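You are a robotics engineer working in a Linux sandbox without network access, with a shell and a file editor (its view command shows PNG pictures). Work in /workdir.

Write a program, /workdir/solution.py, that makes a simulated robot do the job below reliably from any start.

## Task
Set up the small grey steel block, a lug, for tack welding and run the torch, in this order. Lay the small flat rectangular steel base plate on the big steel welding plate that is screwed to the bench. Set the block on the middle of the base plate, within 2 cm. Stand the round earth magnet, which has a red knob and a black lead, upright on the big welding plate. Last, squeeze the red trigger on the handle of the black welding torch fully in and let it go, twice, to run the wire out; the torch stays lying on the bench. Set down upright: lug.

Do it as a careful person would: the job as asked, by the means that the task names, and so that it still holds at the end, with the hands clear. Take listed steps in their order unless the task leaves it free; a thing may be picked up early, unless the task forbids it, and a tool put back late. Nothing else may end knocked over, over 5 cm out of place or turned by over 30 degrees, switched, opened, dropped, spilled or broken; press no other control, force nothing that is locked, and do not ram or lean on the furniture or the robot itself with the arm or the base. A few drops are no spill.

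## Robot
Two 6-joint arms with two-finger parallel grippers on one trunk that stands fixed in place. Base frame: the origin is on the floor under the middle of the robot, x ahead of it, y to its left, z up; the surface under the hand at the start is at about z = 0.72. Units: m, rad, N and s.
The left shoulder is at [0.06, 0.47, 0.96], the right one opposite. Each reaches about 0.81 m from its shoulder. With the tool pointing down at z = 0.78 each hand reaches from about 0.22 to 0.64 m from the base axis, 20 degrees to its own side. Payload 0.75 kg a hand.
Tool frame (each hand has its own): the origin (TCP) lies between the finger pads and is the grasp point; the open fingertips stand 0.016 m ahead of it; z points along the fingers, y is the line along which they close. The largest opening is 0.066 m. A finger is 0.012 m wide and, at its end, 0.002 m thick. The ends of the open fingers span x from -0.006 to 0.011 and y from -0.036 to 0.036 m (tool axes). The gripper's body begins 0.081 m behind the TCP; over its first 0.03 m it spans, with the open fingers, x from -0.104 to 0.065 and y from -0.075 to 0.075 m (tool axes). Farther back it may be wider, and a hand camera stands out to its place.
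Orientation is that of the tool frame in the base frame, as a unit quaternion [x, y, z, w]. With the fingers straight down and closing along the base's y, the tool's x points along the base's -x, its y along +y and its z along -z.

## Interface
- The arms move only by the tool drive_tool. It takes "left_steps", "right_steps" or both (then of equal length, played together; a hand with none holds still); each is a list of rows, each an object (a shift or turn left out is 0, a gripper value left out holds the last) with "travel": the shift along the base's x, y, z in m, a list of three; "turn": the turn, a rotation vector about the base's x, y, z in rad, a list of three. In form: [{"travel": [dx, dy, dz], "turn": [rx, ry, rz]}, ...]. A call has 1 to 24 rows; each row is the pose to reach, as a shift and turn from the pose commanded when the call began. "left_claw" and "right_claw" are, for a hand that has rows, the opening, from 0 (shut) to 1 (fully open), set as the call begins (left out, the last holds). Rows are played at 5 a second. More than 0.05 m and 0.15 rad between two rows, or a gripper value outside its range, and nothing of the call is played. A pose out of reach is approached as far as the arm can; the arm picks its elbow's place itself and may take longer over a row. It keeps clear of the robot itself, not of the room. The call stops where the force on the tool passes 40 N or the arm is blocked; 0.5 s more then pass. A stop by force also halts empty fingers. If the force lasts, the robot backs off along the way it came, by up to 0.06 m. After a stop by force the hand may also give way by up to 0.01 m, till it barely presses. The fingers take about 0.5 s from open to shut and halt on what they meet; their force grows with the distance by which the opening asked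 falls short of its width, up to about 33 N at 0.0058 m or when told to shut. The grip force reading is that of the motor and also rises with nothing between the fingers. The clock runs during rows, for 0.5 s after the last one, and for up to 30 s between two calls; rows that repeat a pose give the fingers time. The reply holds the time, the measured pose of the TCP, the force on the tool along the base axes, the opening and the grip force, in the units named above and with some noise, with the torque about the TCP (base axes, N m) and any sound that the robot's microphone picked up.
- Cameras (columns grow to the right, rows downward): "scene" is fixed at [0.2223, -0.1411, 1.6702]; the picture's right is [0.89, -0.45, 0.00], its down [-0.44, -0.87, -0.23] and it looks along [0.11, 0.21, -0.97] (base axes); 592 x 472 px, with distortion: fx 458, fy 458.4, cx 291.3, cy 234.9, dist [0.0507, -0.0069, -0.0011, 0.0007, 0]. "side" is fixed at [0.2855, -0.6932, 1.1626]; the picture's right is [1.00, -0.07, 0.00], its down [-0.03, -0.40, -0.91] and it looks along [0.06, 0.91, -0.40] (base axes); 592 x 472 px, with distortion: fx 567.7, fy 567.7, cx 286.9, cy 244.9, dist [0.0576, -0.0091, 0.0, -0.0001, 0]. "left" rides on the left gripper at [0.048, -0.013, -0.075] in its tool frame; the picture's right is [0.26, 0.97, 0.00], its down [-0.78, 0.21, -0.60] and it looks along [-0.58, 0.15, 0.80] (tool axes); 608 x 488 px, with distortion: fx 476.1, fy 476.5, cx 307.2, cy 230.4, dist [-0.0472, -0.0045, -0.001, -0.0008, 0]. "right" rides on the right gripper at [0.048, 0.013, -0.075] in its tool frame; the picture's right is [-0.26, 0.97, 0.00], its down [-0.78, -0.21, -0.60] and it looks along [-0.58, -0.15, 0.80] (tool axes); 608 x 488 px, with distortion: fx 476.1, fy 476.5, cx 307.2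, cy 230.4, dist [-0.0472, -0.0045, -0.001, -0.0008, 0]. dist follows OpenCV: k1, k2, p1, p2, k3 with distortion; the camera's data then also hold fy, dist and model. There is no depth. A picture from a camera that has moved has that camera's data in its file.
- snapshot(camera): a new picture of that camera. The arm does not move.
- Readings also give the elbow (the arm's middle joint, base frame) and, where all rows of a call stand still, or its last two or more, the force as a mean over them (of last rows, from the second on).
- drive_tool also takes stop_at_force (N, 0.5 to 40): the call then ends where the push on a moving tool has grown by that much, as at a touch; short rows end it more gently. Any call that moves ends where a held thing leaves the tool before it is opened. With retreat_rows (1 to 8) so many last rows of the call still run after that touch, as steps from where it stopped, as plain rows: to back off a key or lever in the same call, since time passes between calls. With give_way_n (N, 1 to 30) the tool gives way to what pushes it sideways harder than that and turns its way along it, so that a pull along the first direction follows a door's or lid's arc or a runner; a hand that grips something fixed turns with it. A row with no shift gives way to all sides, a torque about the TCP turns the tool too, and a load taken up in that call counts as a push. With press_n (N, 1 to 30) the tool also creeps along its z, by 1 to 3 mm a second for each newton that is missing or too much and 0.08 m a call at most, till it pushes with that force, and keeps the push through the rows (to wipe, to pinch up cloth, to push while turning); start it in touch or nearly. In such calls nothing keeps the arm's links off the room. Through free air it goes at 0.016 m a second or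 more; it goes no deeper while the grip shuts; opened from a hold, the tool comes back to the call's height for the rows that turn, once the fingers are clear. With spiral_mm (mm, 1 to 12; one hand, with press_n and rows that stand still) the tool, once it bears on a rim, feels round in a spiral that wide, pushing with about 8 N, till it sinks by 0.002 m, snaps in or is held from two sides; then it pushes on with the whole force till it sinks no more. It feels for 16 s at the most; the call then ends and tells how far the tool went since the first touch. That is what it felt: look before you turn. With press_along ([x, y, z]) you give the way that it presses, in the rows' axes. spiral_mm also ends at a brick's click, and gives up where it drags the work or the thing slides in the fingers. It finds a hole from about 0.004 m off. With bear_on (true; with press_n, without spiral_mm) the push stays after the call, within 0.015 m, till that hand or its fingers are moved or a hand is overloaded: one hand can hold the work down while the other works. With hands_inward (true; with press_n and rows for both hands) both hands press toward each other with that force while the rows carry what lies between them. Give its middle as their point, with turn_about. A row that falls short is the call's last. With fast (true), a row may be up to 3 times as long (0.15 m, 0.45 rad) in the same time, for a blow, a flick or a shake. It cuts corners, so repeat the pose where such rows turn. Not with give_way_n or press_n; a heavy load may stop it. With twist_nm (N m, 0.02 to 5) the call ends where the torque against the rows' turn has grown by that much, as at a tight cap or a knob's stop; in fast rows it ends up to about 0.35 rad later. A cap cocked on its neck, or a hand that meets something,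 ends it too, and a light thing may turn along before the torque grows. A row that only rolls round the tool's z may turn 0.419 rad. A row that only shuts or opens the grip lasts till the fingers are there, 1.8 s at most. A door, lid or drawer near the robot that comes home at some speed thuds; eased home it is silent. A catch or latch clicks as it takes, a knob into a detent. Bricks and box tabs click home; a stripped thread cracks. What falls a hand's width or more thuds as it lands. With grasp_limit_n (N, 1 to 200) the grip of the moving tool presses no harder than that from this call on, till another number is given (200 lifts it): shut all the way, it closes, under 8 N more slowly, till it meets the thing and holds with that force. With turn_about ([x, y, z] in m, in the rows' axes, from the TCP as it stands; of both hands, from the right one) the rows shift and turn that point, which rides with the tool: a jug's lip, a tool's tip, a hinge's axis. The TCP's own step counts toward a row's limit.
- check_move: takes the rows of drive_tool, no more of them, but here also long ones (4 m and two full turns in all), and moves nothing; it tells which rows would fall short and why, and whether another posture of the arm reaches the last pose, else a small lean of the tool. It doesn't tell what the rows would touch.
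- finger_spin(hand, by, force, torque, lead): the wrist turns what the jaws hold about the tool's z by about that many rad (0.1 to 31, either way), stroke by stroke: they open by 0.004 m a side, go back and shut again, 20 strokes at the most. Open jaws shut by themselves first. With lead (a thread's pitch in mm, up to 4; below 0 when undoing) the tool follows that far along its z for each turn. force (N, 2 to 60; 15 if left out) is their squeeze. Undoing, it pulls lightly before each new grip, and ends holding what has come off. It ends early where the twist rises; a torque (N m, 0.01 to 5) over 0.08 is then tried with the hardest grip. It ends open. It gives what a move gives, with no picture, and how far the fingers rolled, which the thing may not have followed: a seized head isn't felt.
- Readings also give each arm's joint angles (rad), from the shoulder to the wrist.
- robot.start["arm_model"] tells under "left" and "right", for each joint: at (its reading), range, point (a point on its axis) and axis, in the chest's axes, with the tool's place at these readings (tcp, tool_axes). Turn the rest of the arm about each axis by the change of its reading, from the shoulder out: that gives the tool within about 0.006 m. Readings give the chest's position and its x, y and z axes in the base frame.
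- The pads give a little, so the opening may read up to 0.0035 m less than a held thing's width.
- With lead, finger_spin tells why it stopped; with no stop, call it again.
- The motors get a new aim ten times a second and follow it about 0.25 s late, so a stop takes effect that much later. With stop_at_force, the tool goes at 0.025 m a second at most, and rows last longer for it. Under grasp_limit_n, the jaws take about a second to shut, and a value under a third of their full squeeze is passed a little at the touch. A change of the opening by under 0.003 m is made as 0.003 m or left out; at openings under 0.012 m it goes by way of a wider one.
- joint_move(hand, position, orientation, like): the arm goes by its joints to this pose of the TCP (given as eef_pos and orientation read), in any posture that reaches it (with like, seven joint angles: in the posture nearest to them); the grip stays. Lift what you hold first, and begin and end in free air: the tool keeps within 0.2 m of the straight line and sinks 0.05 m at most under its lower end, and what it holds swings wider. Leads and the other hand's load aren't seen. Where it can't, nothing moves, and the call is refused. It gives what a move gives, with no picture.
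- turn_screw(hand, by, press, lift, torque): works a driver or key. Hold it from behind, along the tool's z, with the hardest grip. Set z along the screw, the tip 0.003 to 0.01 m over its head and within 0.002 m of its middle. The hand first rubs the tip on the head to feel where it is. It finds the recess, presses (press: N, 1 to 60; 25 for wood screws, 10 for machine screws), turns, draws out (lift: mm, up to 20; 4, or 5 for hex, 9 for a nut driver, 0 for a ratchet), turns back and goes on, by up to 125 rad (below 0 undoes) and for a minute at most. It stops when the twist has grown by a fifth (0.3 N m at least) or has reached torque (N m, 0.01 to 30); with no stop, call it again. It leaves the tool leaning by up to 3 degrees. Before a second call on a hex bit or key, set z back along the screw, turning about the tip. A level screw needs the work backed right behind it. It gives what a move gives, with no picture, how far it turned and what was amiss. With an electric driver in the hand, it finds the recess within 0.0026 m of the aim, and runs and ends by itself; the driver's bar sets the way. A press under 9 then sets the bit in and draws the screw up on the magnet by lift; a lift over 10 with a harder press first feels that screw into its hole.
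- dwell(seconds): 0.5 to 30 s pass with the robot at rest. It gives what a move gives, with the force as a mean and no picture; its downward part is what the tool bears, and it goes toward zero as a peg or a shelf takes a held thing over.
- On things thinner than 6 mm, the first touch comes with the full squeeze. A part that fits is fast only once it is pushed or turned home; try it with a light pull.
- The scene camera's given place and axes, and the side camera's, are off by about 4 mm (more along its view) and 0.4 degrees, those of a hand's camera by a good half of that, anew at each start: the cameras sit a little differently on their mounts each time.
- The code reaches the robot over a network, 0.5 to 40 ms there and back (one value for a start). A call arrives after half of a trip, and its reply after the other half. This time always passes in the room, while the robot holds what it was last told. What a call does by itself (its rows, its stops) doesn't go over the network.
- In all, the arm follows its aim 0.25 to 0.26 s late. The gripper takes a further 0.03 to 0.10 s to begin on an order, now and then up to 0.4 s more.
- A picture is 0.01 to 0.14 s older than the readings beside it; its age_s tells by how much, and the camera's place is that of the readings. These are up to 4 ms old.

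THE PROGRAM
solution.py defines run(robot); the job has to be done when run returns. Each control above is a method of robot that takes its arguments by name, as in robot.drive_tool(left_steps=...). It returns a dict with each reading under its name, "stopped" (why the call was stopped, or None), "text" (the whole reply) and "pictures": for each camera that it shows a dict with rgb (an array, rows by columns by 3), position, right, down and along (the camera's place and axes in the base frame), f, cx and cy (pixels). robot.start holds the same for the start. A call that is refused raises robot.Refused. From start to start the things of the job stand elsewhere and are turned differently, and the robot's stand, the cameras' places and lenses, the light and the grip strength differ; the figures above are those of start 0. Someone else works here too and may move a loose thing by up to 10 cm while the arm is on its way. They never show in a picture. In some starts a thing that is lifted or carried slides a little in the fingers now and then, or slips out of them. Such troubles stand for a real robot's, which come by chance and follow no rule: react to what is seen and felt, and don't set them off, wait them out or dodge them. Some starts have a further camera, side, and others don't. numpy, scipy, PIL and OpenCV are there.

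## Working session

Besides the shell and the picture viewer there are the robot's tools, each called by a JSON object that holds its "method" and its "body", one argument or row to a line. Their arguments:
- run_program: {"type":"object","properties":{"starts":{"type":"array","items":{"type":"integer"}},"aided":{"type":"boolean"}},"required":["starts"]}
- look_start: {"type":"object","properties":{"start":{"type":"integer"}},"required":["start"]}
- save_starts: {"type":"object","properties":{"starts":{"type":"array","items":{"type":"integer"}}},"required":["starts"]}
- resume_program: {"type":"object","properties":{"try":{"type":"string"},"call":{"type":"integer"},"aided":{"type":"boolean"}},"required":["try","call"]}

Start 0 reads:
clock: 0.0
left_eef_pos: [0.4304, 0.2822, 1.0018]
left_orientation: [0.002, 1.0, 0.002, -0.004]
left_contact_force: [0.7, 0.8, -0.1]
left_ft_torque: [0.0, -0.02, 0.0]
left_width: 0.066
left_grip_force: 0.0
left_joint angles: [0.469, 0.206, 0.0, 1.497, 0.002, 1.449, 0.466]
left_elbow: [0.1673, 0.416, 1.2409]
right_eef_pos: [0.3453, -0.0749, 0.9652]
right_orientation: [0.0, 1.0, -0.005, -0.003]
right_contact_force: [0.3, 0.3, 0.4]
right_ft_torque: [-0.09, 0.03, -0.04]
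right_width: 0.066
right_grip_force: 0.1
right_joint angles: [0.944, 0.482, 0.0, 1.201, 0.002, 1.471, 0.942]
right_elbow: [0.172, -0.315, 1.1979]
chest position: [-0.0001, 0.0001, 0.9601]
chest axes: [[1.0, -0.0002, 0.0], [0.0002, 1.0, 0.0], [0.0, 0.0, 1.0]]
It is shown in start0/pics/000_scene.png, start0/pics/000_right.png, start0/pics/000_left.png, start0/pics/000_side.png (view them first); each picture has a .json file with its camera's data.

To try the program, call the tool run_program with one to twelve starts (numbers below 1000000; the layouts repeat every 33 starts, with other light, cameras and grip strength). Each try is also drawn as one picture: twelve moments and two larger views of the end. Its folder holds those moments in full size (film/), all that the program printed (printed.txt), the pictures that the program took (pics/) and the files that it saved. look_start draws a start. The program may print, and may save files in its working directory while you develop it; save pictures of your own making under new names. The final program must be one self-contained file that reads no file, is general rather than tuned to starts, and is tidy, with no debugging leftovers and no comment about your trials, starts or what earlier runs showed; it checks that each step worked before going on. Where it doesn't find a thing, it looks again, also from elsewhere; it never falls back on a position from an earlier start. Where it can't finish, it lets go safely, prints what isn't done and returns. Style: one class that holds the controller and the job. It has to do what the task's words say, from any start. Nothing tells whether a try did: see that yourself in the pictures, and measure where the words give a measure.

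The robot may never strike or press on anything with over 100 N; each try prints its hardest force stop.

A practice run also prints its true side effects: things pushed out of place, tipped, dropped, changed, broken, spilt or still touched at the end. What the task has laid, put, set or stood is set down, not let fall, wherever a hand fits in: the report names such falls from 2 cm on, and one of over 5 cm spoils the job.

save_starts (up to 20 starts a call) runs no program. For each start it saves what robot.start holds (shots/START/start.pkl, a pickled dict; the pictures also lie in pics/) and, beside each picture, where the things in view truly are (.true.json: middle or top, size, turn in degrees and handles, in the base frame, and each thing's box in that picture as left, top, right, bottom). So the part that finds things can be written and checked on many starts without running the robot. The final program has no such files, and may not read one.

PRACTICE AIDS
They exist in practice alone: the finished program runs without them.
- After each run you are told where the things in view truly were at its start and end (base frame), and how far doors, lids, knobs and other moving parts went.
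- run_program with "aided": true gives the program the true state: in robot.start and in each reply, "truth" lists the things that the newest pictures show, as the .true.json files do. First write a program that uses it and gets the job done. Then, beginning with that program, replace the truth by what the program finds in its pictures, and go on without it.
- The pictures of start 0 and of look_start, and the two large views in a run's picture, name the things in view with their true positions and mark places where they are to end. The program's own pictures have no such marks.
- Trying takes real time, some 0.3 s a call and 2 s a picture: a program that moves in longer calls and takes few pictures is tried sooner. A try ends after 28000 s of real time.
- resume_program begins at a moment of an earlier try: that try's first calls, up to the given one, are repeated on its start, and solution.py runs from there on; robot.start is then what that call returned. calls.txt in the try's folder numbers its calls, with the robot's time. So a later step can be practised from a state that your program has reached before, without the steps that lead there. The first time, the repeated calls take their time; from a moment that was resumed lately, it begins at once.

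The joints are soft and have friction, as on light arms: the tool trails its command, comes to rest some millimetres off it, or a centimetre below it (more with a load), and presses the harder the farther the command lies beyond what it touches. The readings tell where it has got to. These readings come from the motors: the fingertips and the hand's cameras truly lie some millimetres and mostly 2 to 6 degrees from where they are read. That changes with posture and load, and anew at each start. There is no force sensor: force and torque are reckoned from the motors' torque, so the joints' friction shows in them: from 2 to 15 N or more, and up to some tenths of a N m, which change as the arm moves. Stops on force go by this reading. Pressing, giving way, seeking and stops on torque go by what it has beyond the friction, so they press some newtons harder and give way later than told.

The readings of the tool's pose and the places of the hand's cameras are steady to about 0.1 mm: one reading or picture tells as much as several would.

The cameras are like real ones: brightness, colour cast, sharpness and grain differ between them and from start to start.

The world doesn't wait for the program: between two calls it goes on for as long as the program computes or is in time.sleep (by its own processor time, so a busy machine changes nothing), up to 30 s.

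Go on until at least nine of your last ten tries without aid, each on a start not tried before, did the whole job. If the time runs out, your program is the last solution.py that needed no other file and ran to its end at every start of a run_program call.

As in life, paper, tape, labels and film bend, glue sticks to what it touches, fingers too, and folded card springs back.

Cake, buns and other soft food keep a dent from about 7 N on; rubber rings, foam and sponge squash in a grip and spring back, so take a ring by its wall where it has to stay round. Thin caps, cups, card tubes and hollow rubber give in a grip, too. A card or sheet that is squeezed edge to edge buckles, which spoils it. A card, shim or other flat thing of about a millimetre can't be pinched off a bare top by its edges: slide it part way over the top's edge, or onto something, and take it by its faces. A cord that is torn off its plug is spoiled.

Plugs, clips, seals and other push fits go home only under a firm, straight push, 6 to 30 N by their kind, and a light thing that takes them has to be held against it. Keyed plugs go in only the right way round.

```bash
cd /workdir; ls -laR . | head -50; for f in start0/pics/*.json; do echo $f; cat $f; echo; done; nproc; free -g; python3 -c "import sys,cv2,scipy,numpy;print(sys.version,cv2.__version__,scipy.__version__,numpy.__version__)"; pip list 2>/dev/null
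```

```text
.:
total 16
drwxr-xr-x  4 agent agent 4096 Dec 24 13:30 .
drwxr-xr-x 22 root  root  4096 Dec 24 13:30 ..
drwxr-xr-x  2 agent agent 4096 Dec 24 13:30 pics
drwxr-xr-x  3 agent agent 4096 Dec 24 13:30 start0

./pics:
total 8
drwxr-xr-x 2 agent agent 4096 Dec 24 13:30 .
drwxr-xr-x 4 agent agent 4096 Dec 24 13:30 ..

./start0:
total 12
drwxr-xr-x 3 agent agent 4096 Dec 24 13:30 .
drwxr-xr-x 4 agent agent 4096 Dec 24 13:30 ..
drwxr-xr-x 2 agent agent 4096 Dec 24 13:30 pics

./start0/pics:
total 1500
drwxr-xr-x 2 agent agent   4096 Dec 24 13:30 .
drwxr-xr-x 3 agent agent   4096 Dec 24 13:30 ..
-rw-r--r-- 1 agent agent    276 Jan  1  1970 000_left.json
-rw-r--r-- 1 agent agent 291030 Jan  1  1970 000_left.png
-rw-r--r-- 1 agent agent    281 Jan  1  1970 000_right.json
-rw-r--r-- 1 agent agent 395323 Jan  1  1970 000_right.png
-rw-r--r-- 1 agent agent    278 Jan  1  1970 000_scene.json
-rw-r--r-- 1 agent agent 410927 Jan  1  1970 000_scene.png
-rw-r--r-- 1 agent agent    273 Jan  1  1970 000_side.json
-rw-r--r-- 1 agent agent 403133 Jan  1  1970 000_side.png
start0/pics/000_left.json
{"position": [0.384, 0.2697, 1.0777], "right": [-0.2513, 0.9678, 0.0072], "down": [0.7822, 0.1988, 0.5904], "along": [0.5701, 0.154, -0.8071], "f": 476.1, "cx": 307.2, "cy": 230.4, "fy": 476.5, "dist": [-0.0472, -0.0045, -0.001, -0.0008, 0], "model": "radial", "age_s": 0.021}
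start0/pics/000_right.json
{"position": [0.2981, -0.0627, 1.0405], "right": [0.2576, 0.9663, -0.0102], "down": [0.7798, -0.2016, 0.5928], "along": [0.5707, -0.1606, -0.8053], "f": 476.1, "cx": 307.2, "cy": 230.4, "fy": 476.5, "dist": [-0.0472, -0.0045, -0.001, -0.0008, 0], "model": "radial", "age_s": 0.051}
start0/pics/000_scene.json
{"position": [0.2223, -0.1411, 1.6702], "right": [0.8911, -0.4539, 0.0], "down": [-0.4414, -0.8666, -0.2327], "along": [0.1056, 0.2074, -0.9725], "f": 458.0, "cx": 291.3, "cy": 234.9, "fy": 458.4, "dist": [0.0507, -0.0069, -0.0011, 0.0007, 0], "model": "radial", "age_s": 0.069}
start0/pics/000_side.json
{"position": [0.2855, -0.6932, 1.1626], "right": [0.9978, -0.0667, 0.0], "down": [-0.027, -0.4035, -0.9146], "along": [0.061, 0.9126, -0.4044], "f": 567.7, "cx": 286.9, "cy": 244.9, "fy": 567.7, "dist": [0.0576, -0.0091, 0.0, -0.0001, 0], "model": "radial", "age_s": 0.083}
2
               total        used        free      shared  buff/cache   available
Mem:               3           0           3           0           0           3
Swap:              0           0           0
3.13.15 (main, Aug  5 2026, 12:25:43) [GCC 15.3.0] 4.12.0 1.16.1 2.3.5
```

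View /workdir/start0/pics/000_scene.png

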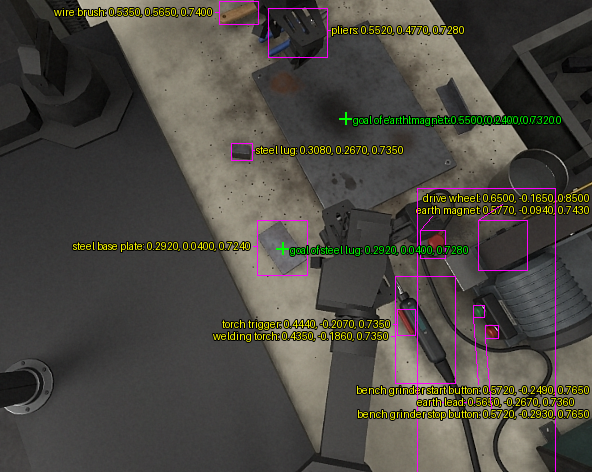

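View /workdir/start0/pics/000_right.png

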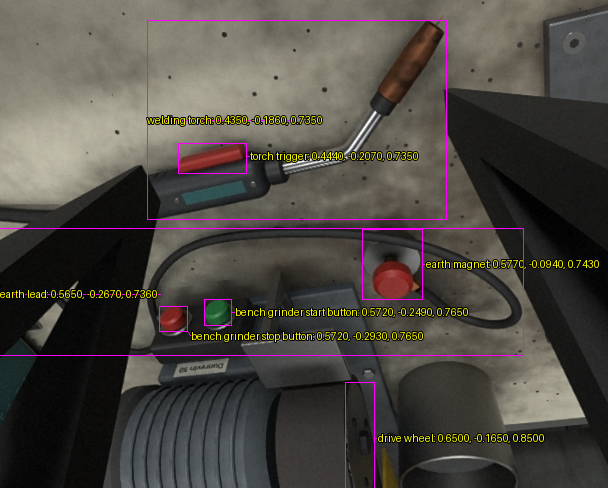

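View /workdir/start0/pics/000_left.png

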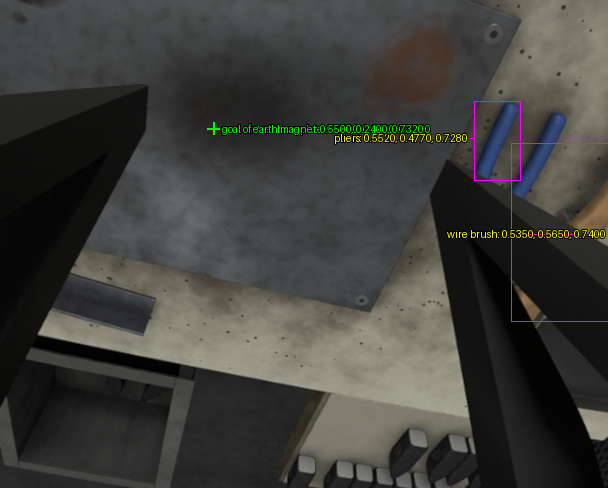

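View /workdir/start0/pics/000_side.png

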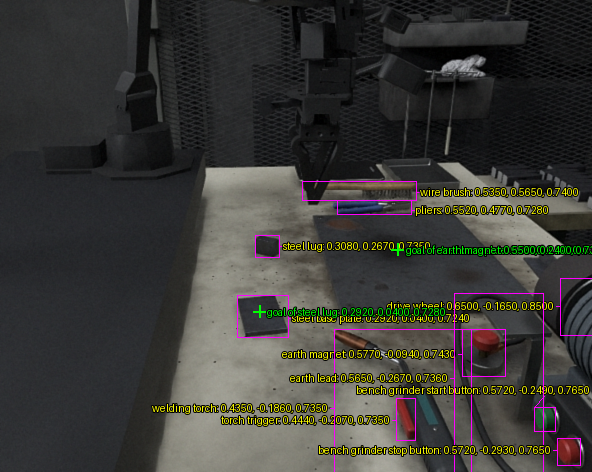

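{"method": "save_starts", "body": {
  "starts": [0,1,2,3,4,5,6,7,8,9,10,11,12,13,14,15,16,17,18,19]
}}

```text
shots/0: start.pkl, pics/000_scene.true.json, pics/000_right.true.json, pics/000_left.true.json, pics/000_side.true.json
shots/1: start.pkl, pics/000_scene.true.json, pics/000_right.true.json, pics/000_left.true.json, pics/000_side.true.json
shots/2: start.pkl, pics/000_scene.true.json, pics/000_right.true.json, pics/000_left.true.json, pics/000_side.true.json
shots/3: start.pkl, pics/000_scene.true.json, pics/000_right.true.json, pics/000_left.true.json, pics/000_side.true.json
shots/4: start.pkl, pics/000_scene.true.json, pics/000_right.true.json, pics/000_left.true.json, pics/000_side.true.json
shots/5: start.pkl, pics/000_scene.true.json, pics/000_right.true.json, pics/000_left.true.json, pics/000_side.true.json
shots/6: start.pkl, pics/000_scene.true.json, pics/000_right.true.json, pics/000_left.true.json, pics/000_side.true.json
shots/7: start.pkl, pics/000_scene.true.json, pics/000_right.true.json, pics/000_left.true.json, pics/000_side.true.json
shots/8: start.pkl, pics/000_scene.true.json, pics/000_right.true.json, pics/000_left.true.json, pics/000_side.true.json
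shots/9: start.pkl, pics/000_scene.true.json, pics/000_right.true.json, pics/000_left.true.json, pics/000_side.true.json
shots/10: start.pkl, pics/000_scene.true.json, pics/000_right.true.json, pics/000_left.true.json, pics/000_side.true.json
shots/11: start.pkl, pics/000_scene.true.json, pics/000_right.true.json, pics/000_left.true.json, pics/000_side.true.json
shots/12: start.pkl, pics/000_scene.true.json, pics/000_right.true.json, pics/000_left.true.json, pics/000_side.true.json
shots/13: start.pkl, pics/000_scene.true.json, pics/000_right.true.json, pics/000_left.true.json, pics/000_side.true.json
shots/14: start.pkl, pics/000_scene.true.json, pics/000_right.true.json, pics/000_left.true.json, pics/000_side.true.json
shots/15: start.pkl, pics/000_scene.true.json, pics/000_right.true.json, pics/000_left.true.json, pics/000_side.true.json
shots/16: start.pkl, pics/000_scene.true.json, pics/000_right.true.json, pics/000_left.true.json, pics/000_side.true.json
shots/17: start.pkl, pics/000_scene.true.json, pics/000_right.true.json, pics/000_left.true.json, pics/000_side.true.json
shots/18: start.pkl, pics/000_scene.true.json, pics/000_right.true.json, pics/000_left.true.json, pics/000_side.true.json
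shots/19: start.pkl, pics/000_scene.true.json, pics/000_right.true.json, pics/000_left.true.json, pics/000_side.true.json
```

```bash
cd /workdir; ls shots/0 shots/0/pics; cat shots/0/pics/000_scene.true.json; echo; cat shots/0/pics/000_right.true.json; echo; python3 -c "
import pickle
s=pickle.load(open('shots/0/start.pkl','rb'))
for k,v in s.items():
    if k=='pictures':
        for c,p in v.items():
            print(c,{a:(b if a!='rgb' else b.shape) for a,b in p.items()})
    else: print(k,':',v)
"
```

```text
shots/0:
pics
start.pkl

shots/0/pics:
000_left.json
000_left.png
000_left.true.json
000_right.json
000_right.png
000_right.true.json
000_scene.json
000_scene.png
000_scene.true.json
000_side.json
000_side.png
000_side.true.json
{"time_s": 0.0, "things": [{"name": "steel base plate", "centre": [0.292, 0.04, 0.724], "size": [0.1, 0.06, 0.008], "yaw": 98.0, "tilt": 0, "foot_top_z": [0.72, 0.728], "box": [257, 220, 307, 275]}, {"name": "welding plate", "top": [0.55, 0.24, 0.732], "size": [0.32, 0.24], "yaw": -90.0}, {"name": "steel lug", "centre": [0.308, 0.267, 0.735], "size": [0.04, 0.02, 0.03], "yaw": 147.0, "tilt": 0, "foot_top_z": [0.72, 0.75], "box": [231, 143, 252, 160]}, {"name": "steel base plate top", "top": [0.292, 0.04, 0.728], "size": [0.07, 0.036], "yaw": 98.0}, {"name": "earth magnet", "centre": [0.577, -0.094, 0.743], "size": [0.059, 0.05, 0.046], "yaw": 29.0, "tilt": 0, "foot_top_z": [0.72, 0.766], "box": [420, 230, 445, 258]}, {"name": "torch trigger", "centre": [0.444, -0.207, 0.735], "handles": [[0.439, -0.207, 0.735]], "moves": "slides", "axis": [1.0, 0.0, 0.0], "now": -0.0, "shut_open": [0.0, 0.005], "box": [397, 309, 415, 335]}, {"name": "welding torch", "centre": [0.435, -0.186, 0.735], "size": [0.31, 0.093, 0.03], "yaw": -90.0, "tilt":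 0, "foot_top_z": [0.72, 0.75], "handles": [[0.465, -0.235, 0.735]], "box": [395, 276, 455, 383]}, {"name": "drive wheel", "centre": [0.65, -0.165, 0.85], "moves": "turns", "axis": [0.0, -1.0, 0.0], "pivot": [0.65, -0.165, 0.85], "now": 0.0, "shut_open": [0.0, 360.0], "box": [478, 220, 527, 270]}, {"name": "bench grinder start button", "centre": [0.572, -0.249, 0.765], "handles": [[0.566, -0.249, 0.765]], "moves": "slides", "axis": [1.0, 0.0, 0.0], "now": -0.0, "shut_open": [0.0, 0.005], "box": [473, 305, 484, 317]}, {"name": "pliers", "centre": [0.552, 0.477, 0.728], "size": [0.173, 0.04, 0.016], "yaw": 5.0, "tilt": 1, "foot_top_z": [0.718, 0.737], "handles": [[0.511, 0.481, 0.727]], "box": [268, 8, 327, 57]}, {"name": "earth lead", "centre": [0.565, -0.267, 0.736], "corners": [[0.647, -0.016, 0.753], [0.58, -0.018, 0.771], [0.474, -0.53, 0.746], [0.511, -0.555, 0.76]], "top_z": 0.772, "box": [417, 188, 555, 480]}, {"name": "bench grinder stop button", "centre": [0.572, -0.293, 0.765], "handles": [[0.566, -0.293, 0.765]], "moves": "slides", "axis": [1.0, 0.0, 0.0], "now": -0.0, "shut_open": [0.0, 0.005], "box": [485, 325, 498, 338]}, {"name": "wire brush", "centre": [0.535, 0.565, 0.74], "size": [0.266, 0.03, 0.04], "yaw": 0.0, "tilt": 0, "foot_top_z": [0.72, 0.76], "handles": [[0.459, 0.565, 0.753]], "box": [219, 1, 258, 24]}]}
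{"time_s": 0.0, "things": [{"name": "steel base plate", "centre": [0.292, 0.04, 0.724], "size": [0.1, 0.06, 0.008], "yaw": 98.0, "tilt": 0, "foot_top_z": [0.72, 0.728]}, {"name": "welding plate", "top": [0.55, 0.24, 0.732], "size": [0.32, 0.24], "yaw": -90.0}, {"name": "steel lug", "centre": [0.308, 0.267, 0.735], "size": [0.04, 0.02, 0.03], "yaw": 147.0, "tilt": 0, "foot_top_z": [0.72, 0.75]}, {"name": "steel base plate top", "top": [0.292, 0.04, 0.728], "size": [0.07, 0.036], "yaw": 98.0}, {"name": "earth magnet", "centre": [0.577, -0.094, 0.743], "size": [0.059, 0.05, 0.046], "yaw": 29.0, "tilt": 0, "foot_top_z": [0.72, 0.766], "box": [362, 229, 422, 299]}, {"name": "torch trigger", "centre": [0.444, -0.207, 0.735], "handles": [[0.439, -0.207, 0.735]], "moves": "slides", "axis": [1.0, 0.0, 0.0], "now": -0.0, "shut_open": [0.0, 0.005], "box": [178, 143, 246, 173]}, {"name": "welding torch", "centre": [0.435, -0.186, 0.735], "size": [0.31, 0.093, 0.03], "yaw": -90.0, "tilt": 0, "foot_top_z": [0.72, 0.75], "handles": [[0.465, -0.235, 0.735]], "box": [147, 20, 446, 219]}, {"name": "drive wheel", "centre": [0.65, -0.165, 0.85], "moves": "turns", "axis": [0.0, -1.0, 0.0], "pivot": [0.65, -0.165, 0.85], "now": 0.0, "shut_open": [0.0, 360.0], "box": [345, 382, 374, 495]}, {"name": "bench grinder start button", "centre": [0.572, -0.249, 0.765], "handles": [[0.566, -0.249, 0.765]], "moves": "slides", "axis": [1.0, 0.0, 0.0], "now": -0.0, "shut_open": [0.0, 0.005], "box": [204, 299, 231, 325]}, {"name": "pliers", "centre": [0.552, 0.477, 0.728], "size": [0.173, 0.04, 0.016], "yaw": 5.0, "tilt": 1, "foot_top_z": [0.718, 0.737], "handles": [[0.511, 0.481, 0.727]]}, {"name": "earth lead", "centre": [0.565, -0.267, 0.736], "corners": [[0.647, -0.016, 0.753], [0.58, -0.018, 0.771], [0.474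, -0.53, 0.746], [0.511, -0.555, 0.76]], "top_z": 0.772, "box": [-21, 228, 523, 355]}, {"name": "bench grinder stop button", "centre": [0.572, -0.293, 0.765], "handles": [[0.566, -0.293, 0.765]], "moves": "slides", "axis": [1.0, 0.0, 0.0], "now": -0.0, "shut_open": [0.0, 0.005], "box": [159, 306, 187, 331]}, {"name": "wire brush", "centre": [0.535, 0.565, 0.74], "size": [0.266, 0.03, 0.04], "yaw": 0.0, "tilt": 0, "foot_top_z": [0.72, 0.76], "handles": [[0.459, 0.565, 0.753]]}]}
stopped : None
text : clock: 0.0
left_eef_pos: [0.4304, 0.2822, 1.0018]
left_orientation: [0.002, 1.0, 0.002, -0.004]
left_contact_force: [0.7, 0.8, -0.1]
left_ft_torque: [0.0, -0.02, 0.0]
left_width: 0.066
left_grip_force: 0.0
left_joint angles: [0.469, 0.206, 0.0, 1.497, 0.002, 1.449, 0.466]
left_elbow: [0.1673, 0.416, 1.2409]
right_eef_pos: [0.3453, -0.0749, 0.9652]
right_orientation: [0.0, 1.0, -0.005, -0.003]
right_contact_force: [0.3, 0.3, 0.4]
right_ft_torque: [-0.09, 0.03, -0.04]
right_width: 0.066
right_grip_force: 0.1
right_joint angles: [0.944, 0.482, 0.0, 1.201, 0.002, 1.471, 0.942]
right_elbow: [0.172, -0.315, 1.1979]
chest position: [-0.0001, 0.0001, 0.9601]
chest axes: [[1.0, -0.0002, 0.0], [0.0002, 1.0, 0.0], [0.0, 0.0, 1.0]]
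clock : 0.0
left_eef_pos : [0.4304, 0.2822, 1.0018]
left_orientation : [0.002, 1.0, 0.002, -0.004]
left_contact_force : [0.7, 0.8, -0.1]
left_ft_torque : [0.0, -0.02, 0.0]
left_width : 0.066
left_grip_force : 0.0
left_joint angles : [0.469, 0.206, 0.0, 1.497, 0.002, 1.449, 0.466]
left_elbow : [0.1673, 0.416, 1.2409]
right_eef_pos : [0.3453, -0.0749, 0.9652]
right_orientation : [0.0, 1.0, -0.005, -0.003]
right_contact_force : [0.3, 0.3, 0.4]
right_ft_torque : [-0.09, 0.03, -0.04]
right_width : 0.066
right_grip_force : 0.1
right_joint angles : [0.944, 0.482, 0.0, 1.201, 0.002, 1.471, 0.942]
right_elbow : [0.172, -0.315, 1.1979]
chest position : [-0.0001, 0.0001, 0.9601]
chest axes : [[1.0, -0.0002, 0.0], [0.0002, 1.0, 0.0], [0.0, 0.0, 1.0]]
scene {'position': array([ 0.2223, -0.1411,  1.6702]), 'right': array([ 0.8911, -0.4539,  0.    ]), 'down': array([-0.4414, -0.8666, -0.2327]), 'along': array([ 0.1056,  0.2074, -0.9725]), 'f': 458.0, 'cx': 291.3, 'cy': 234.9, 'fy': 458.4, 'dist': array([ 0.0507, -0.0069, -0.0011,  0.0007,  0.    ]), 'model': 'radial', 'age_s': 0.069, 'rgb': (472, 592, 3)}
right {'position': array([ 0.2981, -0.0627,  1.0405]), 'right': array([ 0.2576,  0.9663, -0.0102]), 'down': array([ 0.7798, -0.2016,  0.5928]), 'along': array([ 0.5707, -0.1606, -0.8053]), 'f': 476.1, 'cx': 307.2, 'cy': 230.4, 'fy': 476.5, 'dist': array([-0.0472, -0.0045, -0.001 , -0.0008,  0.    ]), 'model': 'radial', 'age_s': 0.051, 'rgb': (488, 608, 3)}
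left {'position': array([0.384 , 0.2697, 1.0777]), 'right': array([-0.2513,  0.9678,  0.0072]), 'down': array([0.7822, 0.1988, 0.5904]), 'along': array([ 0.5701,  0.154 , -0.8071]), 'f': 476.1, 'cx': 307.2, 'cy': 230.4, 'fy': 476.5, 'dist': array([-0.0472, -0.0045, -0.001 , -0.0008,  0.    ]), 'model': 'radial', 'age_s': 0.021, 'rgb': (488, 608, 3)}
side {'position': array([ 0.2855, -0.6932,  1.1626]), 'right': array([ 0.9978, -0.0667,  0.    ]), 'down': array([-0.027 , -0.4035, -0.9146]), 'along': array([ 0.061 ,  0.9126, -0.4044]), 'f': 567.7, 'cx': 286.9, 'cy': 244.9, 'fy': 567.7, 'dist': array([ 0.0576, -0.0091,  0.    , -0.0001,  0.    ]), 'model': 'radial', 'age_s': 0.083, 'rgb': (472, 592, 3)}
arm_model : {'left': {'at': [0.4688, 0.20682, 0.0, 1.49714, 0.00122, 1.4488, 0.46548], 'range': [[-3.05433, 3.05433], [-1.81514, 1.22173], [0.0, 0.0], [0.03491, 3.10669], [-3.05433, 3.05433], [-1.8326, 2.19911], [-3.05433, 3.05433]], 'point': [[0.06, 0.47, -0.0481], [0.06, 0.47, 0.0], [0.06, 0.47, 0.0], [0.1669, 0.4158, 0.2814], [0.3438, 0.3263, 0.2549], [0.4322, 0.2815, 0.2416], [0.4311, 0.2819, 0.1369]], 'axis': [[0.0, 0.0, -1.0], [0.4518, 0.8921, 0.0], [0.0, 0.0, 0.0], [0.4518, 0.8921, 0.0], [-0.8842, 0.4478, 0.1326], [0.4517, 0.8922, -0.0012], [0.0104, -0.0039, 0.9999]], 'slides': [False, False, False, False, False, False, False], 'tcp': [0.4302, 0.2823, 0.0419], 'tool_axes': [[-1.0, 0.0024, 0.0096], [0.0025, 1.0, 0.0038], [-0.0096, 0.0038, -0.9999]]}, 'right': {'at': [0.94492, 0.48154, 0.0, 1.20166, 0.00105, 1.47114, 0.94318], 'range': [[-3.05433, 3.05433], [-1.81514, 1.22173], [0.0, 0.0], [0.03491, 3.10669], [-3.05433, 3.05433], [-1.8326, 2.19911], [-3.05433, 3.05433]], 'point': [[0.06, -0.47, -0.048], [0.06, -0.47, 0.0], [0.06, -0.47, 0.0], [0.1723, -0.3146, 0.2383],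 [0.2888, -0.1536, 0.2159], [0.347, -0.073, 0.2047], [0.3461, -0.0741, 0.0999]], 'axis': [[0.0, 0.0, 1.0], [-0.8104, 0.5859, 0.0], [0.0, 0.0, 0.0], [-0.8104, 0.5859, 0.0], [0.5822, 0.8053, -0.1121], [-0.8103, 0.586, 0.001], [-0.0083, -0.0097, -0.9999]], 'slides': [False, False, False, False, False, False, False], 'tcp': [0.3454, -0.075, 0.005], 'tool_axes': [[-1.0, -0.0007, 0.0075], [-0.0007, 1.0, -0.0097], [-0.0075, -0.0097, -0.9999]]}}
```

```bash
cd /workdir; mkdir -p dev view; cat > dev/summ.py <<'E'
import pickle,json,sys,glob,os
for i in sorted(int(os.path.basename(p)) for p in glob.glob('shots/*')):
    s=pickle.load(open(f'shots/{i}/start.pkl','rb'))
    T={}
    for f in glob.glob(f'shots/{i}/pics/*.true.json'):
        for t in json.load(open(f))['things']: T[t['name']]=t
    def g(n):
        t=T.get(n)
        if not t: return '-'
        c=t.get('centre',t.get('top'))
        return f"({c[0]:.3f},{c[1]:.3f},{c[2]:.3f}) {t.get('yaw')} {t.get('size','')}"
    print(i,list(s['pictures']), 'L',s['left_eef_pos'],'R',s['right_eef_pos'],'chest',s['chest position'], 'cam',s['pictures']['scene']['position'],s['pictures']['scene']['f'])
    for n in ['steel base plate','welding plate','steel lug','earth magnet','welding torch','torch trigger']:
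        print('    ',n,g(n), T[n].get('axis','') if n in T else '')
    print('     others',[n for n in T if n not in ['steel base plate','steel base plate top','welding plate','steel lug','earth magnet','welding torch','torch trigger']])
E
python3 dev/summ.py
cat > dev/mont.py <<'E'
import sys,cv2,numpy as np
out=sys.argv[1]; cols=int(sys.argv[2]); sc=float(sys.argv[3]); fs=sys.argv[4:]
ims=[]
for f in fs:
    im=cv2.imread(f)
    if im is None: continue
    im=cv2.resize(im,None,fx=sc,fy=sc,interpolation=cv2.INTER_AREA if sc<1 else cv2.INTER_CUBIC)
    cv2.putText(im,'/'.join(f.split('/')[-3:]),(3,14),0,0.45,(0,255,255),1)
    ims.append(im)
h=max(i.shape[0] for i in ims); w=max(i.shape[1] for i in ims)
rows=(len(ims)+cols-1)//cols
M=np.zeros((rows*h,cols*w,3),np.uint8)
for k,im in enumerate(ims):
    M[(k//cols)*h:(k//cols)*h+im.shape[0],(k%cols)*w:(k%cols)*w+im.shape[1]]=im
cv2.imwrite(out,M)
E
python3 dev/mont.py view/a.png 3 1 shots/{0,1,2,3,4,5}/pics/000_scene.png
```

```text
0 ['scene', 'right', 'left', 'side'] L [0.4304, 0.2822, 1.0018] R [0.3453, -0.0749, 0.9652] chest [-0.0001, 0.0001, 0.9601] cam [ 0.2223 -0.1411  1.6702] 458.0
     steel base plate (0.292,0.040,0.724) 98.0 [0.1, 0.06, 0.008] 
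     welding plate (0.550,0.240,0.732) -90.0 [0.32, 0.24] 
     steel lug (0.308,0.267,0.735) 147.0 [0.04, 0.02, 0.03] 
     earth magnet (0.577,-0.094,0.743) 29.0 [0.059, 0.05, 0.046] 
     welding torch (0.435,-0.186,0.735) -90.0 [0.31, 0.093, 0.03] 
     torch trigger (0.444,-0.207,0.735) None  [1.0, 0.0, 0.0]
     others ['drive wheel', 'bench grinder start button', 'pliers', 'earth lead', 'bench grinder stop button', 'wire brush']
1 ['scene', 'right', 'left', 'side'] L [0.3679, 0.1983, 1.0314] R [0.4044, -0.104, 0.9371] chest [0.0001, 0.0001, 0.9601] cam [0.0436 0.0853 1.6557] 444.3
     steel base plate (0.323,0.056,0.724) -20.0 [0.1, 0.06, 0.008] 
     welding plate (0.550,0.240,0.732) -90.0 [0.32, 0.24] 
     steel lug (0.285,0.276,0.735) 7.0 [0.04, 0.02, 0.03] 
     earth magnet (0.548,-0.007,0.743) -150.0 [0.059, 0.05, 0.046] 
     welding torch (0.435,-0.186,0.735) -90.0 [0.31, 0.093, 0.03] 
     torch trigger (0.444,-0.206,0.735) None  [1.0, 0.0, 0.0]
     others ['drive wheel', 'bench grinder start button', 'earth lead', 'quench pot', 'pliers']
2 ['scene', 'right', 'left', 'side'] L [0.3657, 0.2024, 0.9803] R [0.3984, -0.1267, 0.9655] chest [-0.0001, -0.0001, 0.96] cam [ 0.4956 -0.1318  1.7141] 450.2
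     steel base plate (0.274,0.011,0.724) 63.0 [0.1, 0.06, 0.008] 
     welding plate (0.650,0.240,0.732) -90.0 [0.32, 0.24] 
     steel lug (0.475,0.136,0.735) -140.0 [0.04, 0.02, 0.03] 
     earth magnet (0.639,-0.097,0.743) -10.0 [0.059, 0.05, 0.046] 
     welding torch (0.535,-0.186,0.735) -90.0 [0.31, 0.093, 0.03] 
     torch trigger (0.544,-0.206,0.735) None  [1.0, 0.0, 0.0]
     others ['bench grinder start button', 'drive wheel', 'earth lead', 'bench grinder stop button']
3 ['scene', 'right', 'left', 'side'] L [0.3366, 0.2485, 1.0262] R [0.2827, -0.0634, 0.9591] chest [0.0, 0.0, 0.9599] cam [0.3867 0.2616 1.7227] 467.6
     steel base plate (0.248,-0.032,0.724) -63.0 [0.1, 0.06, 0.008] 
     welding plate (0.550,0.290,0.732) -90.0 [0.32, 0.24] 
     steel lug (0.389,0.283,0.735) 132.0 [0.04, 0.02, 0.03] 
     earth magnet (0.567,0.048,0.743) -34.0 [0.059, 0.05, 0.046] 
     welding torch (0.435,-0.136,0.735) -90.0 [0.31, 0.093, 0.03] 
     torch trigger (0.444,-0.156,0.735) None  [1.0, 0.0, 0.0]
     others ['bench grinder start button', 'drive wheel', 'bench grinder stop button', 'earth lead']
4 ['scene', 'right', 'left', 'side'] L [0.3183, 0.155, 1.0193] R [0.3326, -0.1206, 0.9957] chest [-0.0001, -0.0, 0.9598] cam [0.7065 0.3158 2.0363] 636.3
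     steel base plate (0.341,-0.061,0.724) 73.0 [0.1, 0.06, 0.008] 
     welding plate (0.600,0.190,0.732) -90.0 [0.32, 0.24] 
     steel lug (0.229,0.235,0.735) -94.0 [0.04, 0.02, 0.03] 
     earth magnet (0.591,-0.057,0.743) 64.0 [0.059, 0.05, 0.046] 
     welding torch (0.485,-0.236,0.735) -90.0 [0.31, 0.093, 0.03] 
     torch trigger (0.494,-0.257,0.735) None  [1.0, 0.0, 0.0]
     others ['drive wheel', 'bench grinder start button', 'bench grinder stop button', 'earth lead']
5 ['scene', 'right', 'left', 'side'] L [0.3437, 0.3248, 0.9837] R [0.3462, -0.0745, 0.9831] chest [0.0, 0.0001, 0.9599] cam [0.2516 0.3718 1.6868] 453.4
     steel base plate (0.308,0.055,0.724) 89.0 [0.1, 0.06, 0.008] 
     welding plate (0.550,0.290,0.732) -90.0 [0.32, 0.24] 
     steel lug (0.284,0.389,0.735) -39.0 [0.04, 0.02, 0.03] 
     earth magnet (0.540,0.036,0.743) -4.0 [0.059, 0.05, 0.046] 
     welding torch (0.435,-0.136,0.735) -90.0 [0.31, 0.093, 0.03] 
     torch trigger (0.444,-0.157,0.735) None  [1.0, 0.0, 0.0]
     others ['drive wheel', 'bench grinder start button', 'bench grinder stop button', 'pliers', 'earth lead', 'wire brush']
6 ['scene', 'right', 'left', 'side'] L [0.4083, 0.281, 0.9457] R [0.3469, -0.0698, 0.9905] chest [-0.0001, 0.0, 0.9599] cam [0.6062 0.0755 2.0373] 636.3
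     steel base plate (0.302,0.034,0.724) 116.0 [0.1, 0.06, 0.008] 
     welding plate (0.550,0.240,0.732) -90.0 [0.32, 0.24] 
     steel lug (0.289,0.268,0.735) 158.0 [0.04, 0.02, 0.03] 
     earth magnet (0.578,-0.012,0.743) -68.0 [0.059, 0.05, 0.046] 
     welding torch (0.435,-0.186,0.735) -90.0 [0.31, 0.093, 0.03] 
     torch trigger (0.444,-0.207,0.735) None  [1.0, 0.0, 0.0]
     others ['pliers', 'drive wheel', 'bench grinder start button', 'wire brush', 'bench grinder stop button', 'earth lead']
7 ['scene', 'right', 'left', 'side'] L [0.3328, 0.1217, 1.0026] R [0.3353, -0.1131, 0.9852] chest [0.0001, -0.0001, 0.9599] cam [ 0.2655 -0.0883  1.6955] 407.6
     steel base plate (0.261,0.026,0.724) -131.0 [0.1, 0.06, 0.008] 
     welding plate (0.550,0.190,0.732) -90.0 [0.32, 0.24] 
     steel lug (0.308,0.247,0.735) 87.0 [0.04, 0.02, 0.03] 
     earth magnet (0.566,-0.137,0.743) -33.0 [0.059, 0.05, 0.046] 
     welding torch (0.435,-0.236,0.735) -90.0 [0.31, 0.093, 0.03] 
     torch trigger (0.444,-0.256,0.735) None  [1.0, 0.0, 0.0]
     others ['earth lead', 'drive wheel', 'bench grinder start button', 'bench grinder stop button']
8 ['scene', 'right', 'left', 'side'] L [0.3391, 0.1028, 1.0198] R [0.374, -0.1869, 1.0036] chest [0.0001, 0.0, 0.96] cam [0.6313 0.2311 2.0136] 636.3
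     steel base plate (0.255,-0.128,0.724) 137.0 [0.1, 0.06, 0.008] 
     welding plate (0.550,0.190,0.732) -90.0 [0.32, 0.24] 
     steel lug (0.294,0.232,0.735) 99.0 [0.04, 0.02, 0.03] 
     earth magnet (0.575,-0.146,0.743) -119.0 [0.059, 0.05, 0.046] 
     welding torch (0.435,-0.236,0.735) -90.0 [0.31, 0.093, 0.03] 
     torch trigger (0.444,-0.257,0.735) None  [1.0, 0.0, 0.0]
     others ['drive wheel', 'bench grinder start button', 'bench grinder stop button', 'earth lead']
9 ['scene', 'right', 'left', 'side'] L [0.3738, 0.1879, 1.0132] R [0.3761, -0.1828, 0.9937] chest [0.0002, 0.0, 0.96] cam [0.6312 0.0383 1.6846] 450.6
     steel base plate (0.272,0.014,0.724) 13.0 [0.1, 0.06, 0.008] 
     welding plate (0.600,0.190,0.732) -90.0 [0.32, 0.24] 
     steel lug (0.335,0.105,0.735) -52.0 [0.04, 0.02, 0.03] 
     earth magnet (0.585,-0.096,0.743) 114.0 [0.059, 0.05, 0.046] 
     welding torch (0.485,-0.236,0.735) -90.0 [0.31, 0.093, 0.03] 
     torch trigger (0.494,-0.257,0.735) None  [1.0, 0.0, 0.0]
     others ['drive wheel', 'bench grinder start button', 'bench grinder stop button', 'earth lead', 'pliers']
10 ['scene', 'right', 'left', 'side'] L [0.3955, 0.2657, 0.9438] R [0.341, -0.0954, 1.0289] chest [0.0001, 0.0, 0.9601] cam [0.2658 0.0365 2.0562] 636.3
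     steel base plate (0.304,-0.050,0.724) -40.0 [0.1, 0.06, 0.008] 
     welding plate (0.550,0.240,0.732) -90.0 [0.32, 0.24] 
     steel lug (0.345,0.267,0.735) -39.0 [0.04, 0.02, 0.03] 
     earth magnet (0.562,-0.016,0.743) -47.0 [0.059, 0.05, 0.046] 
     welding torch (0.435,-0.186,0.735) -90.0 [0.31, 0.093, 0.03] 
     torch trigger (0.444,-0.206,0.735) None  [1.0, 0.0, 0.0]
     others ['pliers', 'drive wheel', 'bench grinder start button', 'wire brush', 'bench grinder stop button']
11 ['scene', 'right', 'left', 'side'] L [0.3889, 0.1528, 0.9637] R [0.3712, -0.1921, 0.9477] chest [0.0002, 0.0002, 0.96] cam [ 0.391  -0.1603  1.7219] 465.9
     steel base plate (0.227,-0.076,0.724) -101.0 [0.1, 0.06, 0.008] 
     welding plate (0.600,0.190,0.732) -90.0 [0.32, 0.24] 
     steel lug (0.357,0.133,0.735) -167.0 [0.04, 0.02, 0.03] 
     earth magnet (0.585,-0.049,0.743) 135.0 [0.059, 0.05, 0.046] 
     welding torch (0.485,-0.236,0.735) -90.0 [0.31, 0.093, 0.03] 
     torch trigger (0.494,-0.257,0.735) None  [1.0, 0.0, 0.0]
     others ['bench grinder start button', 'earth lead', 'drive wheel', 'bench grinder stop button', 'pliers']
12 ['scene', 'right', 'left', 'side'] L [0.2889, -0.0191, 0.9661] R [0.3277, -0.3915, 1.0459] chest [0.0, 0.0, 0.9599] cam [ 0.3016 -0.3325  1.7442] 413.9
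     steel base plate (0.417,-0.311,0.724) 9.0 [0.1, 0.06, 0.008] 
     welding plate (0.700,-0.361,0.732) -135.0 [0.32, 0.24] 
     steel lug (0.417,-0.100,0.735) 157.0 [0.04, 0.02, 0.03] 
     earth magnet (0.483,-0.552,0.743) 61.0 [0.059, 0.05, 0.046] 
     welding torch (0.318,-0.581,0.735) -135.0 [0.31, 0.093, 0.03] 
     torch trigger (0.309,-0.601,0.735) None  [0.71, -0.71, 0.0]
     others ['earth lead', 'drive wheel', 'bench grinder start button']
13 ['scene', 'right', 'left', 'side'] L [0.3255, 0.1392, 1.0347] R [0.3452, -0.0786, 0.9736] chest [0.0002, 0.0001, 0.9599] cam [ 0.0588 -0.0938  2.0375] 636.3
     steel base plate (0.285,-0.126,0.724) -15.0 [0.1, 0.06, 0.008] 
     welding plate (0.550,0.240,0.732) -90.0 [0.32, 0.24] 
     steel lug (0.345,0.262,0.735) -109.0 [0.04, 0.02, 0.03] 
     earth magnet (0.553,0.005,0.743) 6.0 [0.059, 0.05, 0.046] 
     welding torch (0.435,-0.186,0.735) -90.0 [0.31, 0.093, 0.03] 
     torch trigger (0.444,-0.207,0.735) None  [1.0, 0.0, 0.0]
     others ['drive wheel', 'bench grinder start button', 'bench grinder stop button', 'earth lead']
14 ['scene', 'right', 'left', 'side'] L [0.4409, 0.2982, 0.9372] R [0.2811, -0.0682, 0.9169] chest [-0.0001, -0.0, 0.9601] cam [0.6171 0.0949 1.7234] 441.1
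     steel base plate (0.269,-0.064,0.724) 62.0 [0.1, 0.06, 0.008] 
     welding plate (0.600,0.290,0.732) -90.0 [0.32, 0.24] 
     steel lug (0.346,0.179,0.735) -171.0 [0.04, 0.02, 0.03] 
     earth magnet (0.600,-0.049,0.743) -21.0 [0.059, 0.05, 0.046] 
     welding torch (0.485,-0.136,0.735) -90.0 [0.31, 0.093, 0.03] 
     torch trigger (0.494,-0.156,0.735) None  [1.0, 0.0, 0.0]
     others ['pliers', 'bench grinder start button', 'earth lead', 'wire brush', 'bench grinder stop button', 'drive wheel']
15 ['scene', 'right', 'left', 'side'] L [0.408, 0.2975, 0.9651] R [0.2879, -0.0231, 0.9153] chest [-0.0001, 0.0, 0.9601] cam [ 0.3831 -0.0148  1.723 ] 467.2
     steel base plate (0.262,0.166,0.724) 80.0 [0.1, 0.06, 0.008] 
     welding plate (0.550,0.290,0.732) -90.0 [0.32, 0.24] 
     steel lug (0.353,0.365,0.735) -87.0 [0.04, 0.02, 0.03] 
     earth magnet (0.558,-0.035,0.743) 30.0 [0.059, 0.05, 0.046] 
     welding torch (0.435,-0.136,0.735) -90.0 [0.31, 0.093, 0.03] 
     torch trigger (0.444,-0.156,0.735) None  [1.0, 0.0, 0.0]
     others ['pliers', 'bench grinder start button', 'earth lead', 'drive wheel', 'bench grinder stop button', 'wire brush']
16 ['scene', 'right', 'left', 'side'] L [0.3546, 0.2224, 0.9943] R [0.3328, -0.1206, 1.0304] chest [-0.0, -0.0002, 0.9599] cam [0.7371 0.3279 2.0177] 636.3
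     steel base plate (0.286,0.053,0.724) -86.0 [0.1, 0.06, 0.008] 
     welding plate (0.650,0.240,0.732) -90.0 [0.32, 0.24] 
     steel lug (0.427,0.246,0.735) 153.0 [0.04, 0.02, 0.03] 
     earth magnet (0.624,-0.145,0.743) -90.0 [0.059, 0.05, 0.046] 
     welding torch (0.535,-0.186,0.735) -90.0 [0.31, 0.093, 0.03] 
     torch trigger (0.544,-0.207,0.735) None  [1.0, 0.0, 0.0]
     others []
17 ['scene', 'right', 'left', 'side'] L [0.3692, 0.1965, 1.0079] R [0.3912, -0.1465, 0.9521] chest [-0.0001, 0.0001, 0.9601] cam [0.2433 0.5548 2.    ] 636.3
     steel base plate (0.242,-0.116,0.724) 61.0 [0.1, 0.06, 0.008] 
     welding plate (0.550,0.240,0.732) -90.0 [0.32, 0.24] 
     steel lug (0.320,0.253,0.735) -107.0 [0.04, 0.02, 0.03] 
     earth magnet (0.526,-0.107,0.743) -97.0 [0.059, 0.05, 0.046] 
     welding torch (0.435,-0.186,0.735) -90.0 [0.31, 0.093, 0.03] 
     torch trigger (0.444,-0.207,0.735) None  [1.0, 0.0, 0.0]
     others ['drive wheel', 'bench grinder start button', 'bench grinder stop button', 'earth lead', 'pliers', 'quench pot', 'welder power switch']
18 ['scene', 'right', 'left', 'side'] L [0.3409, 0.0965, 1.0306] R [0.3672, -0.1999, 0.9956] chest [0.0, 0.0, 0.9601] cam [0.4563 0.1035 1.7226] 346.2
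     steel base plate (0.263,-0.102,0.724) -140.0 [0.1, 0.06, 0.008] 
     welding plate (0.600,0.190,0.732) -90.0 [0.32, 0.24] 
     steel lug (0.400,0.042,0.735) 85.0 [0.04, 0.02, 0.03] 
     earth magnet (0.591,-0.100,0.743) 92.0 [0.059, 0.05, 0.046] 
     welding torch (0.485,-0.236,0.735) -90.0 [0.31, 0.093, 0.03] 
     torch trigger (0.494,-0.257,0.735) None  [1.0, 0.0, 0.0]
     others ['earth lead', 'bench grinder start button', 'drive wheel', 'bench grinder stop button']
19 ['scene', 'right', 'left', 'side'] L [0.3176, 0.1577, 1.0395] R [0.3286, -0.132, 1.0017] chest [0.0001, -0.0001, 0.9598] cam [ 0.594  -0.035   1.6717] 440.8
     steel base plate (0.238,-0.025,0.724) 30.0 [0.1, 0.06, 0.008] 
     welding plate (0.550,0.190,0.732) -90.0 [0.32, 0.24] 
     steel lug (0.269,0.082,0.735) -100.0 [0.04, 0.02, 0.03] 
     earth magnet (0.536,-0.070,0.743) -149.0 [0.059, 0.05, 0.046] 
     welding torch (0.435,-0.236,0.735) -90.0 [0.31, 0.093, 0.03] 
     torch trigger (0.444,-0.256,0.735) None  [1.0, 0.0, 0.0]
     others ['earth lead', 'drive wheel', 'bench grinder start button', 'bench grinder stop button']
```

View /workdir/view/a.png

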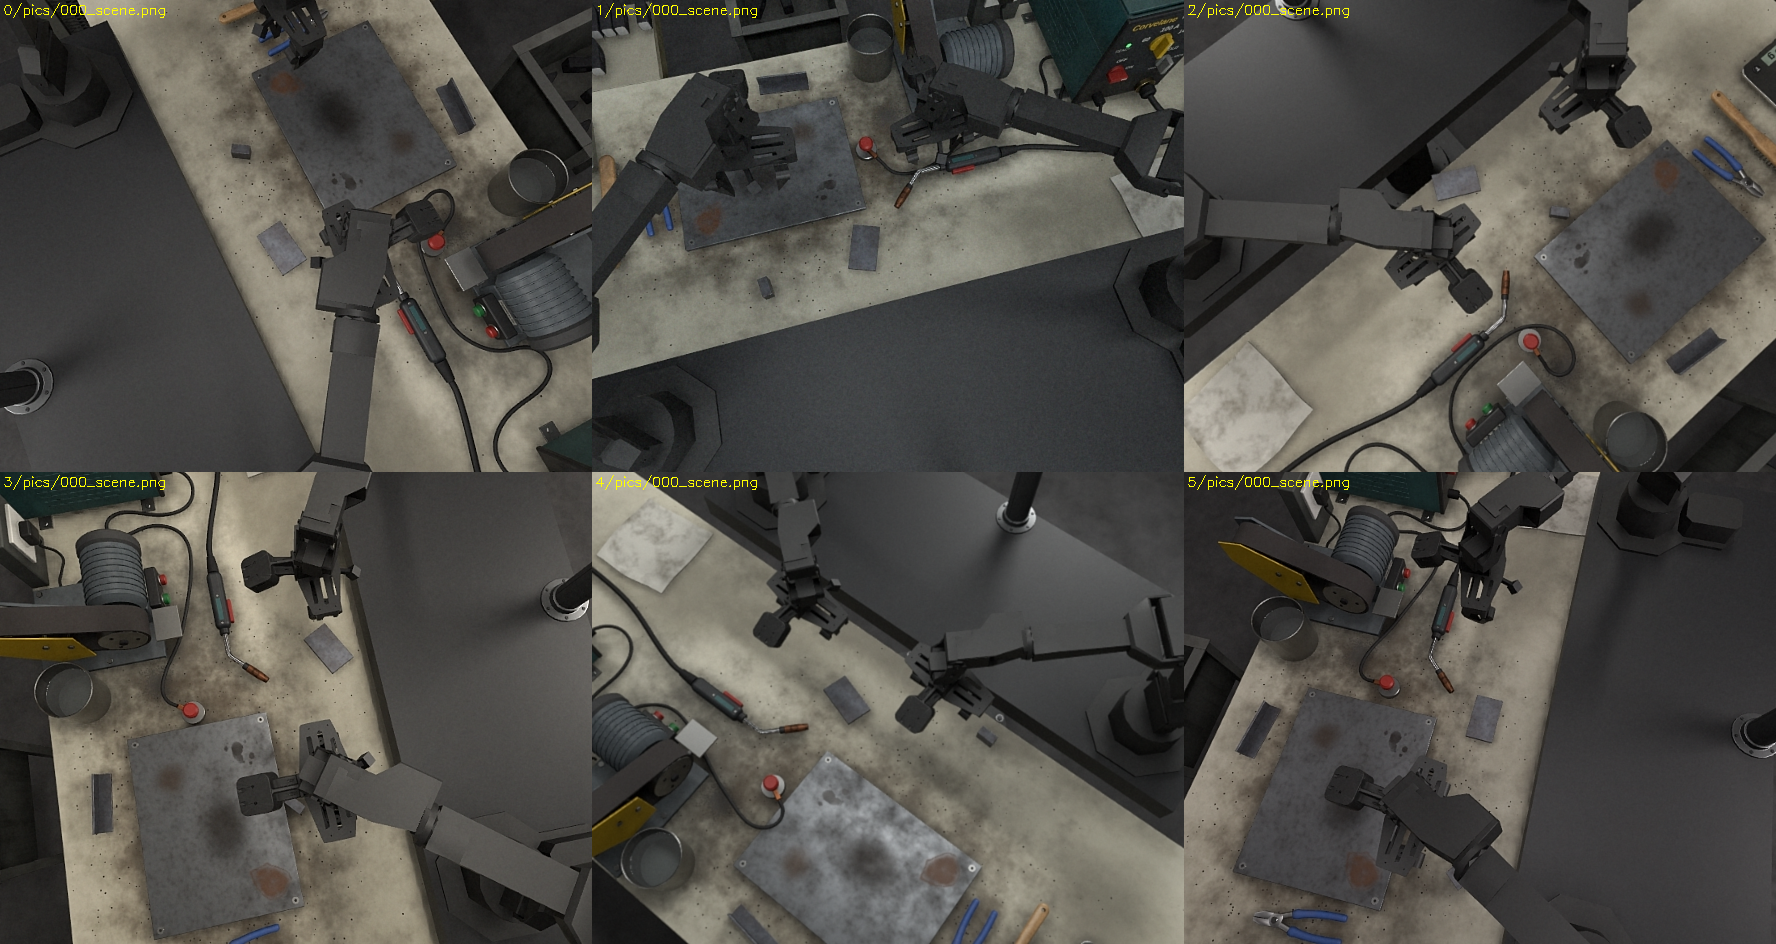

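```bash
cd /workdir; python3 dev/mont.py view/a.png 3 1 shots/{6,7,8,9,10,11}/pics/000_scene.png;  python3 dev/mont.py view/b.png 3 1 shots/{12,13,14,16,17,18}/pics/000_scene.png; python3 dev/mont.py view/c.png 3 1 shots/{1,2,4,12,16,18}/pics/000_side.png
```

```text
(no output)
```

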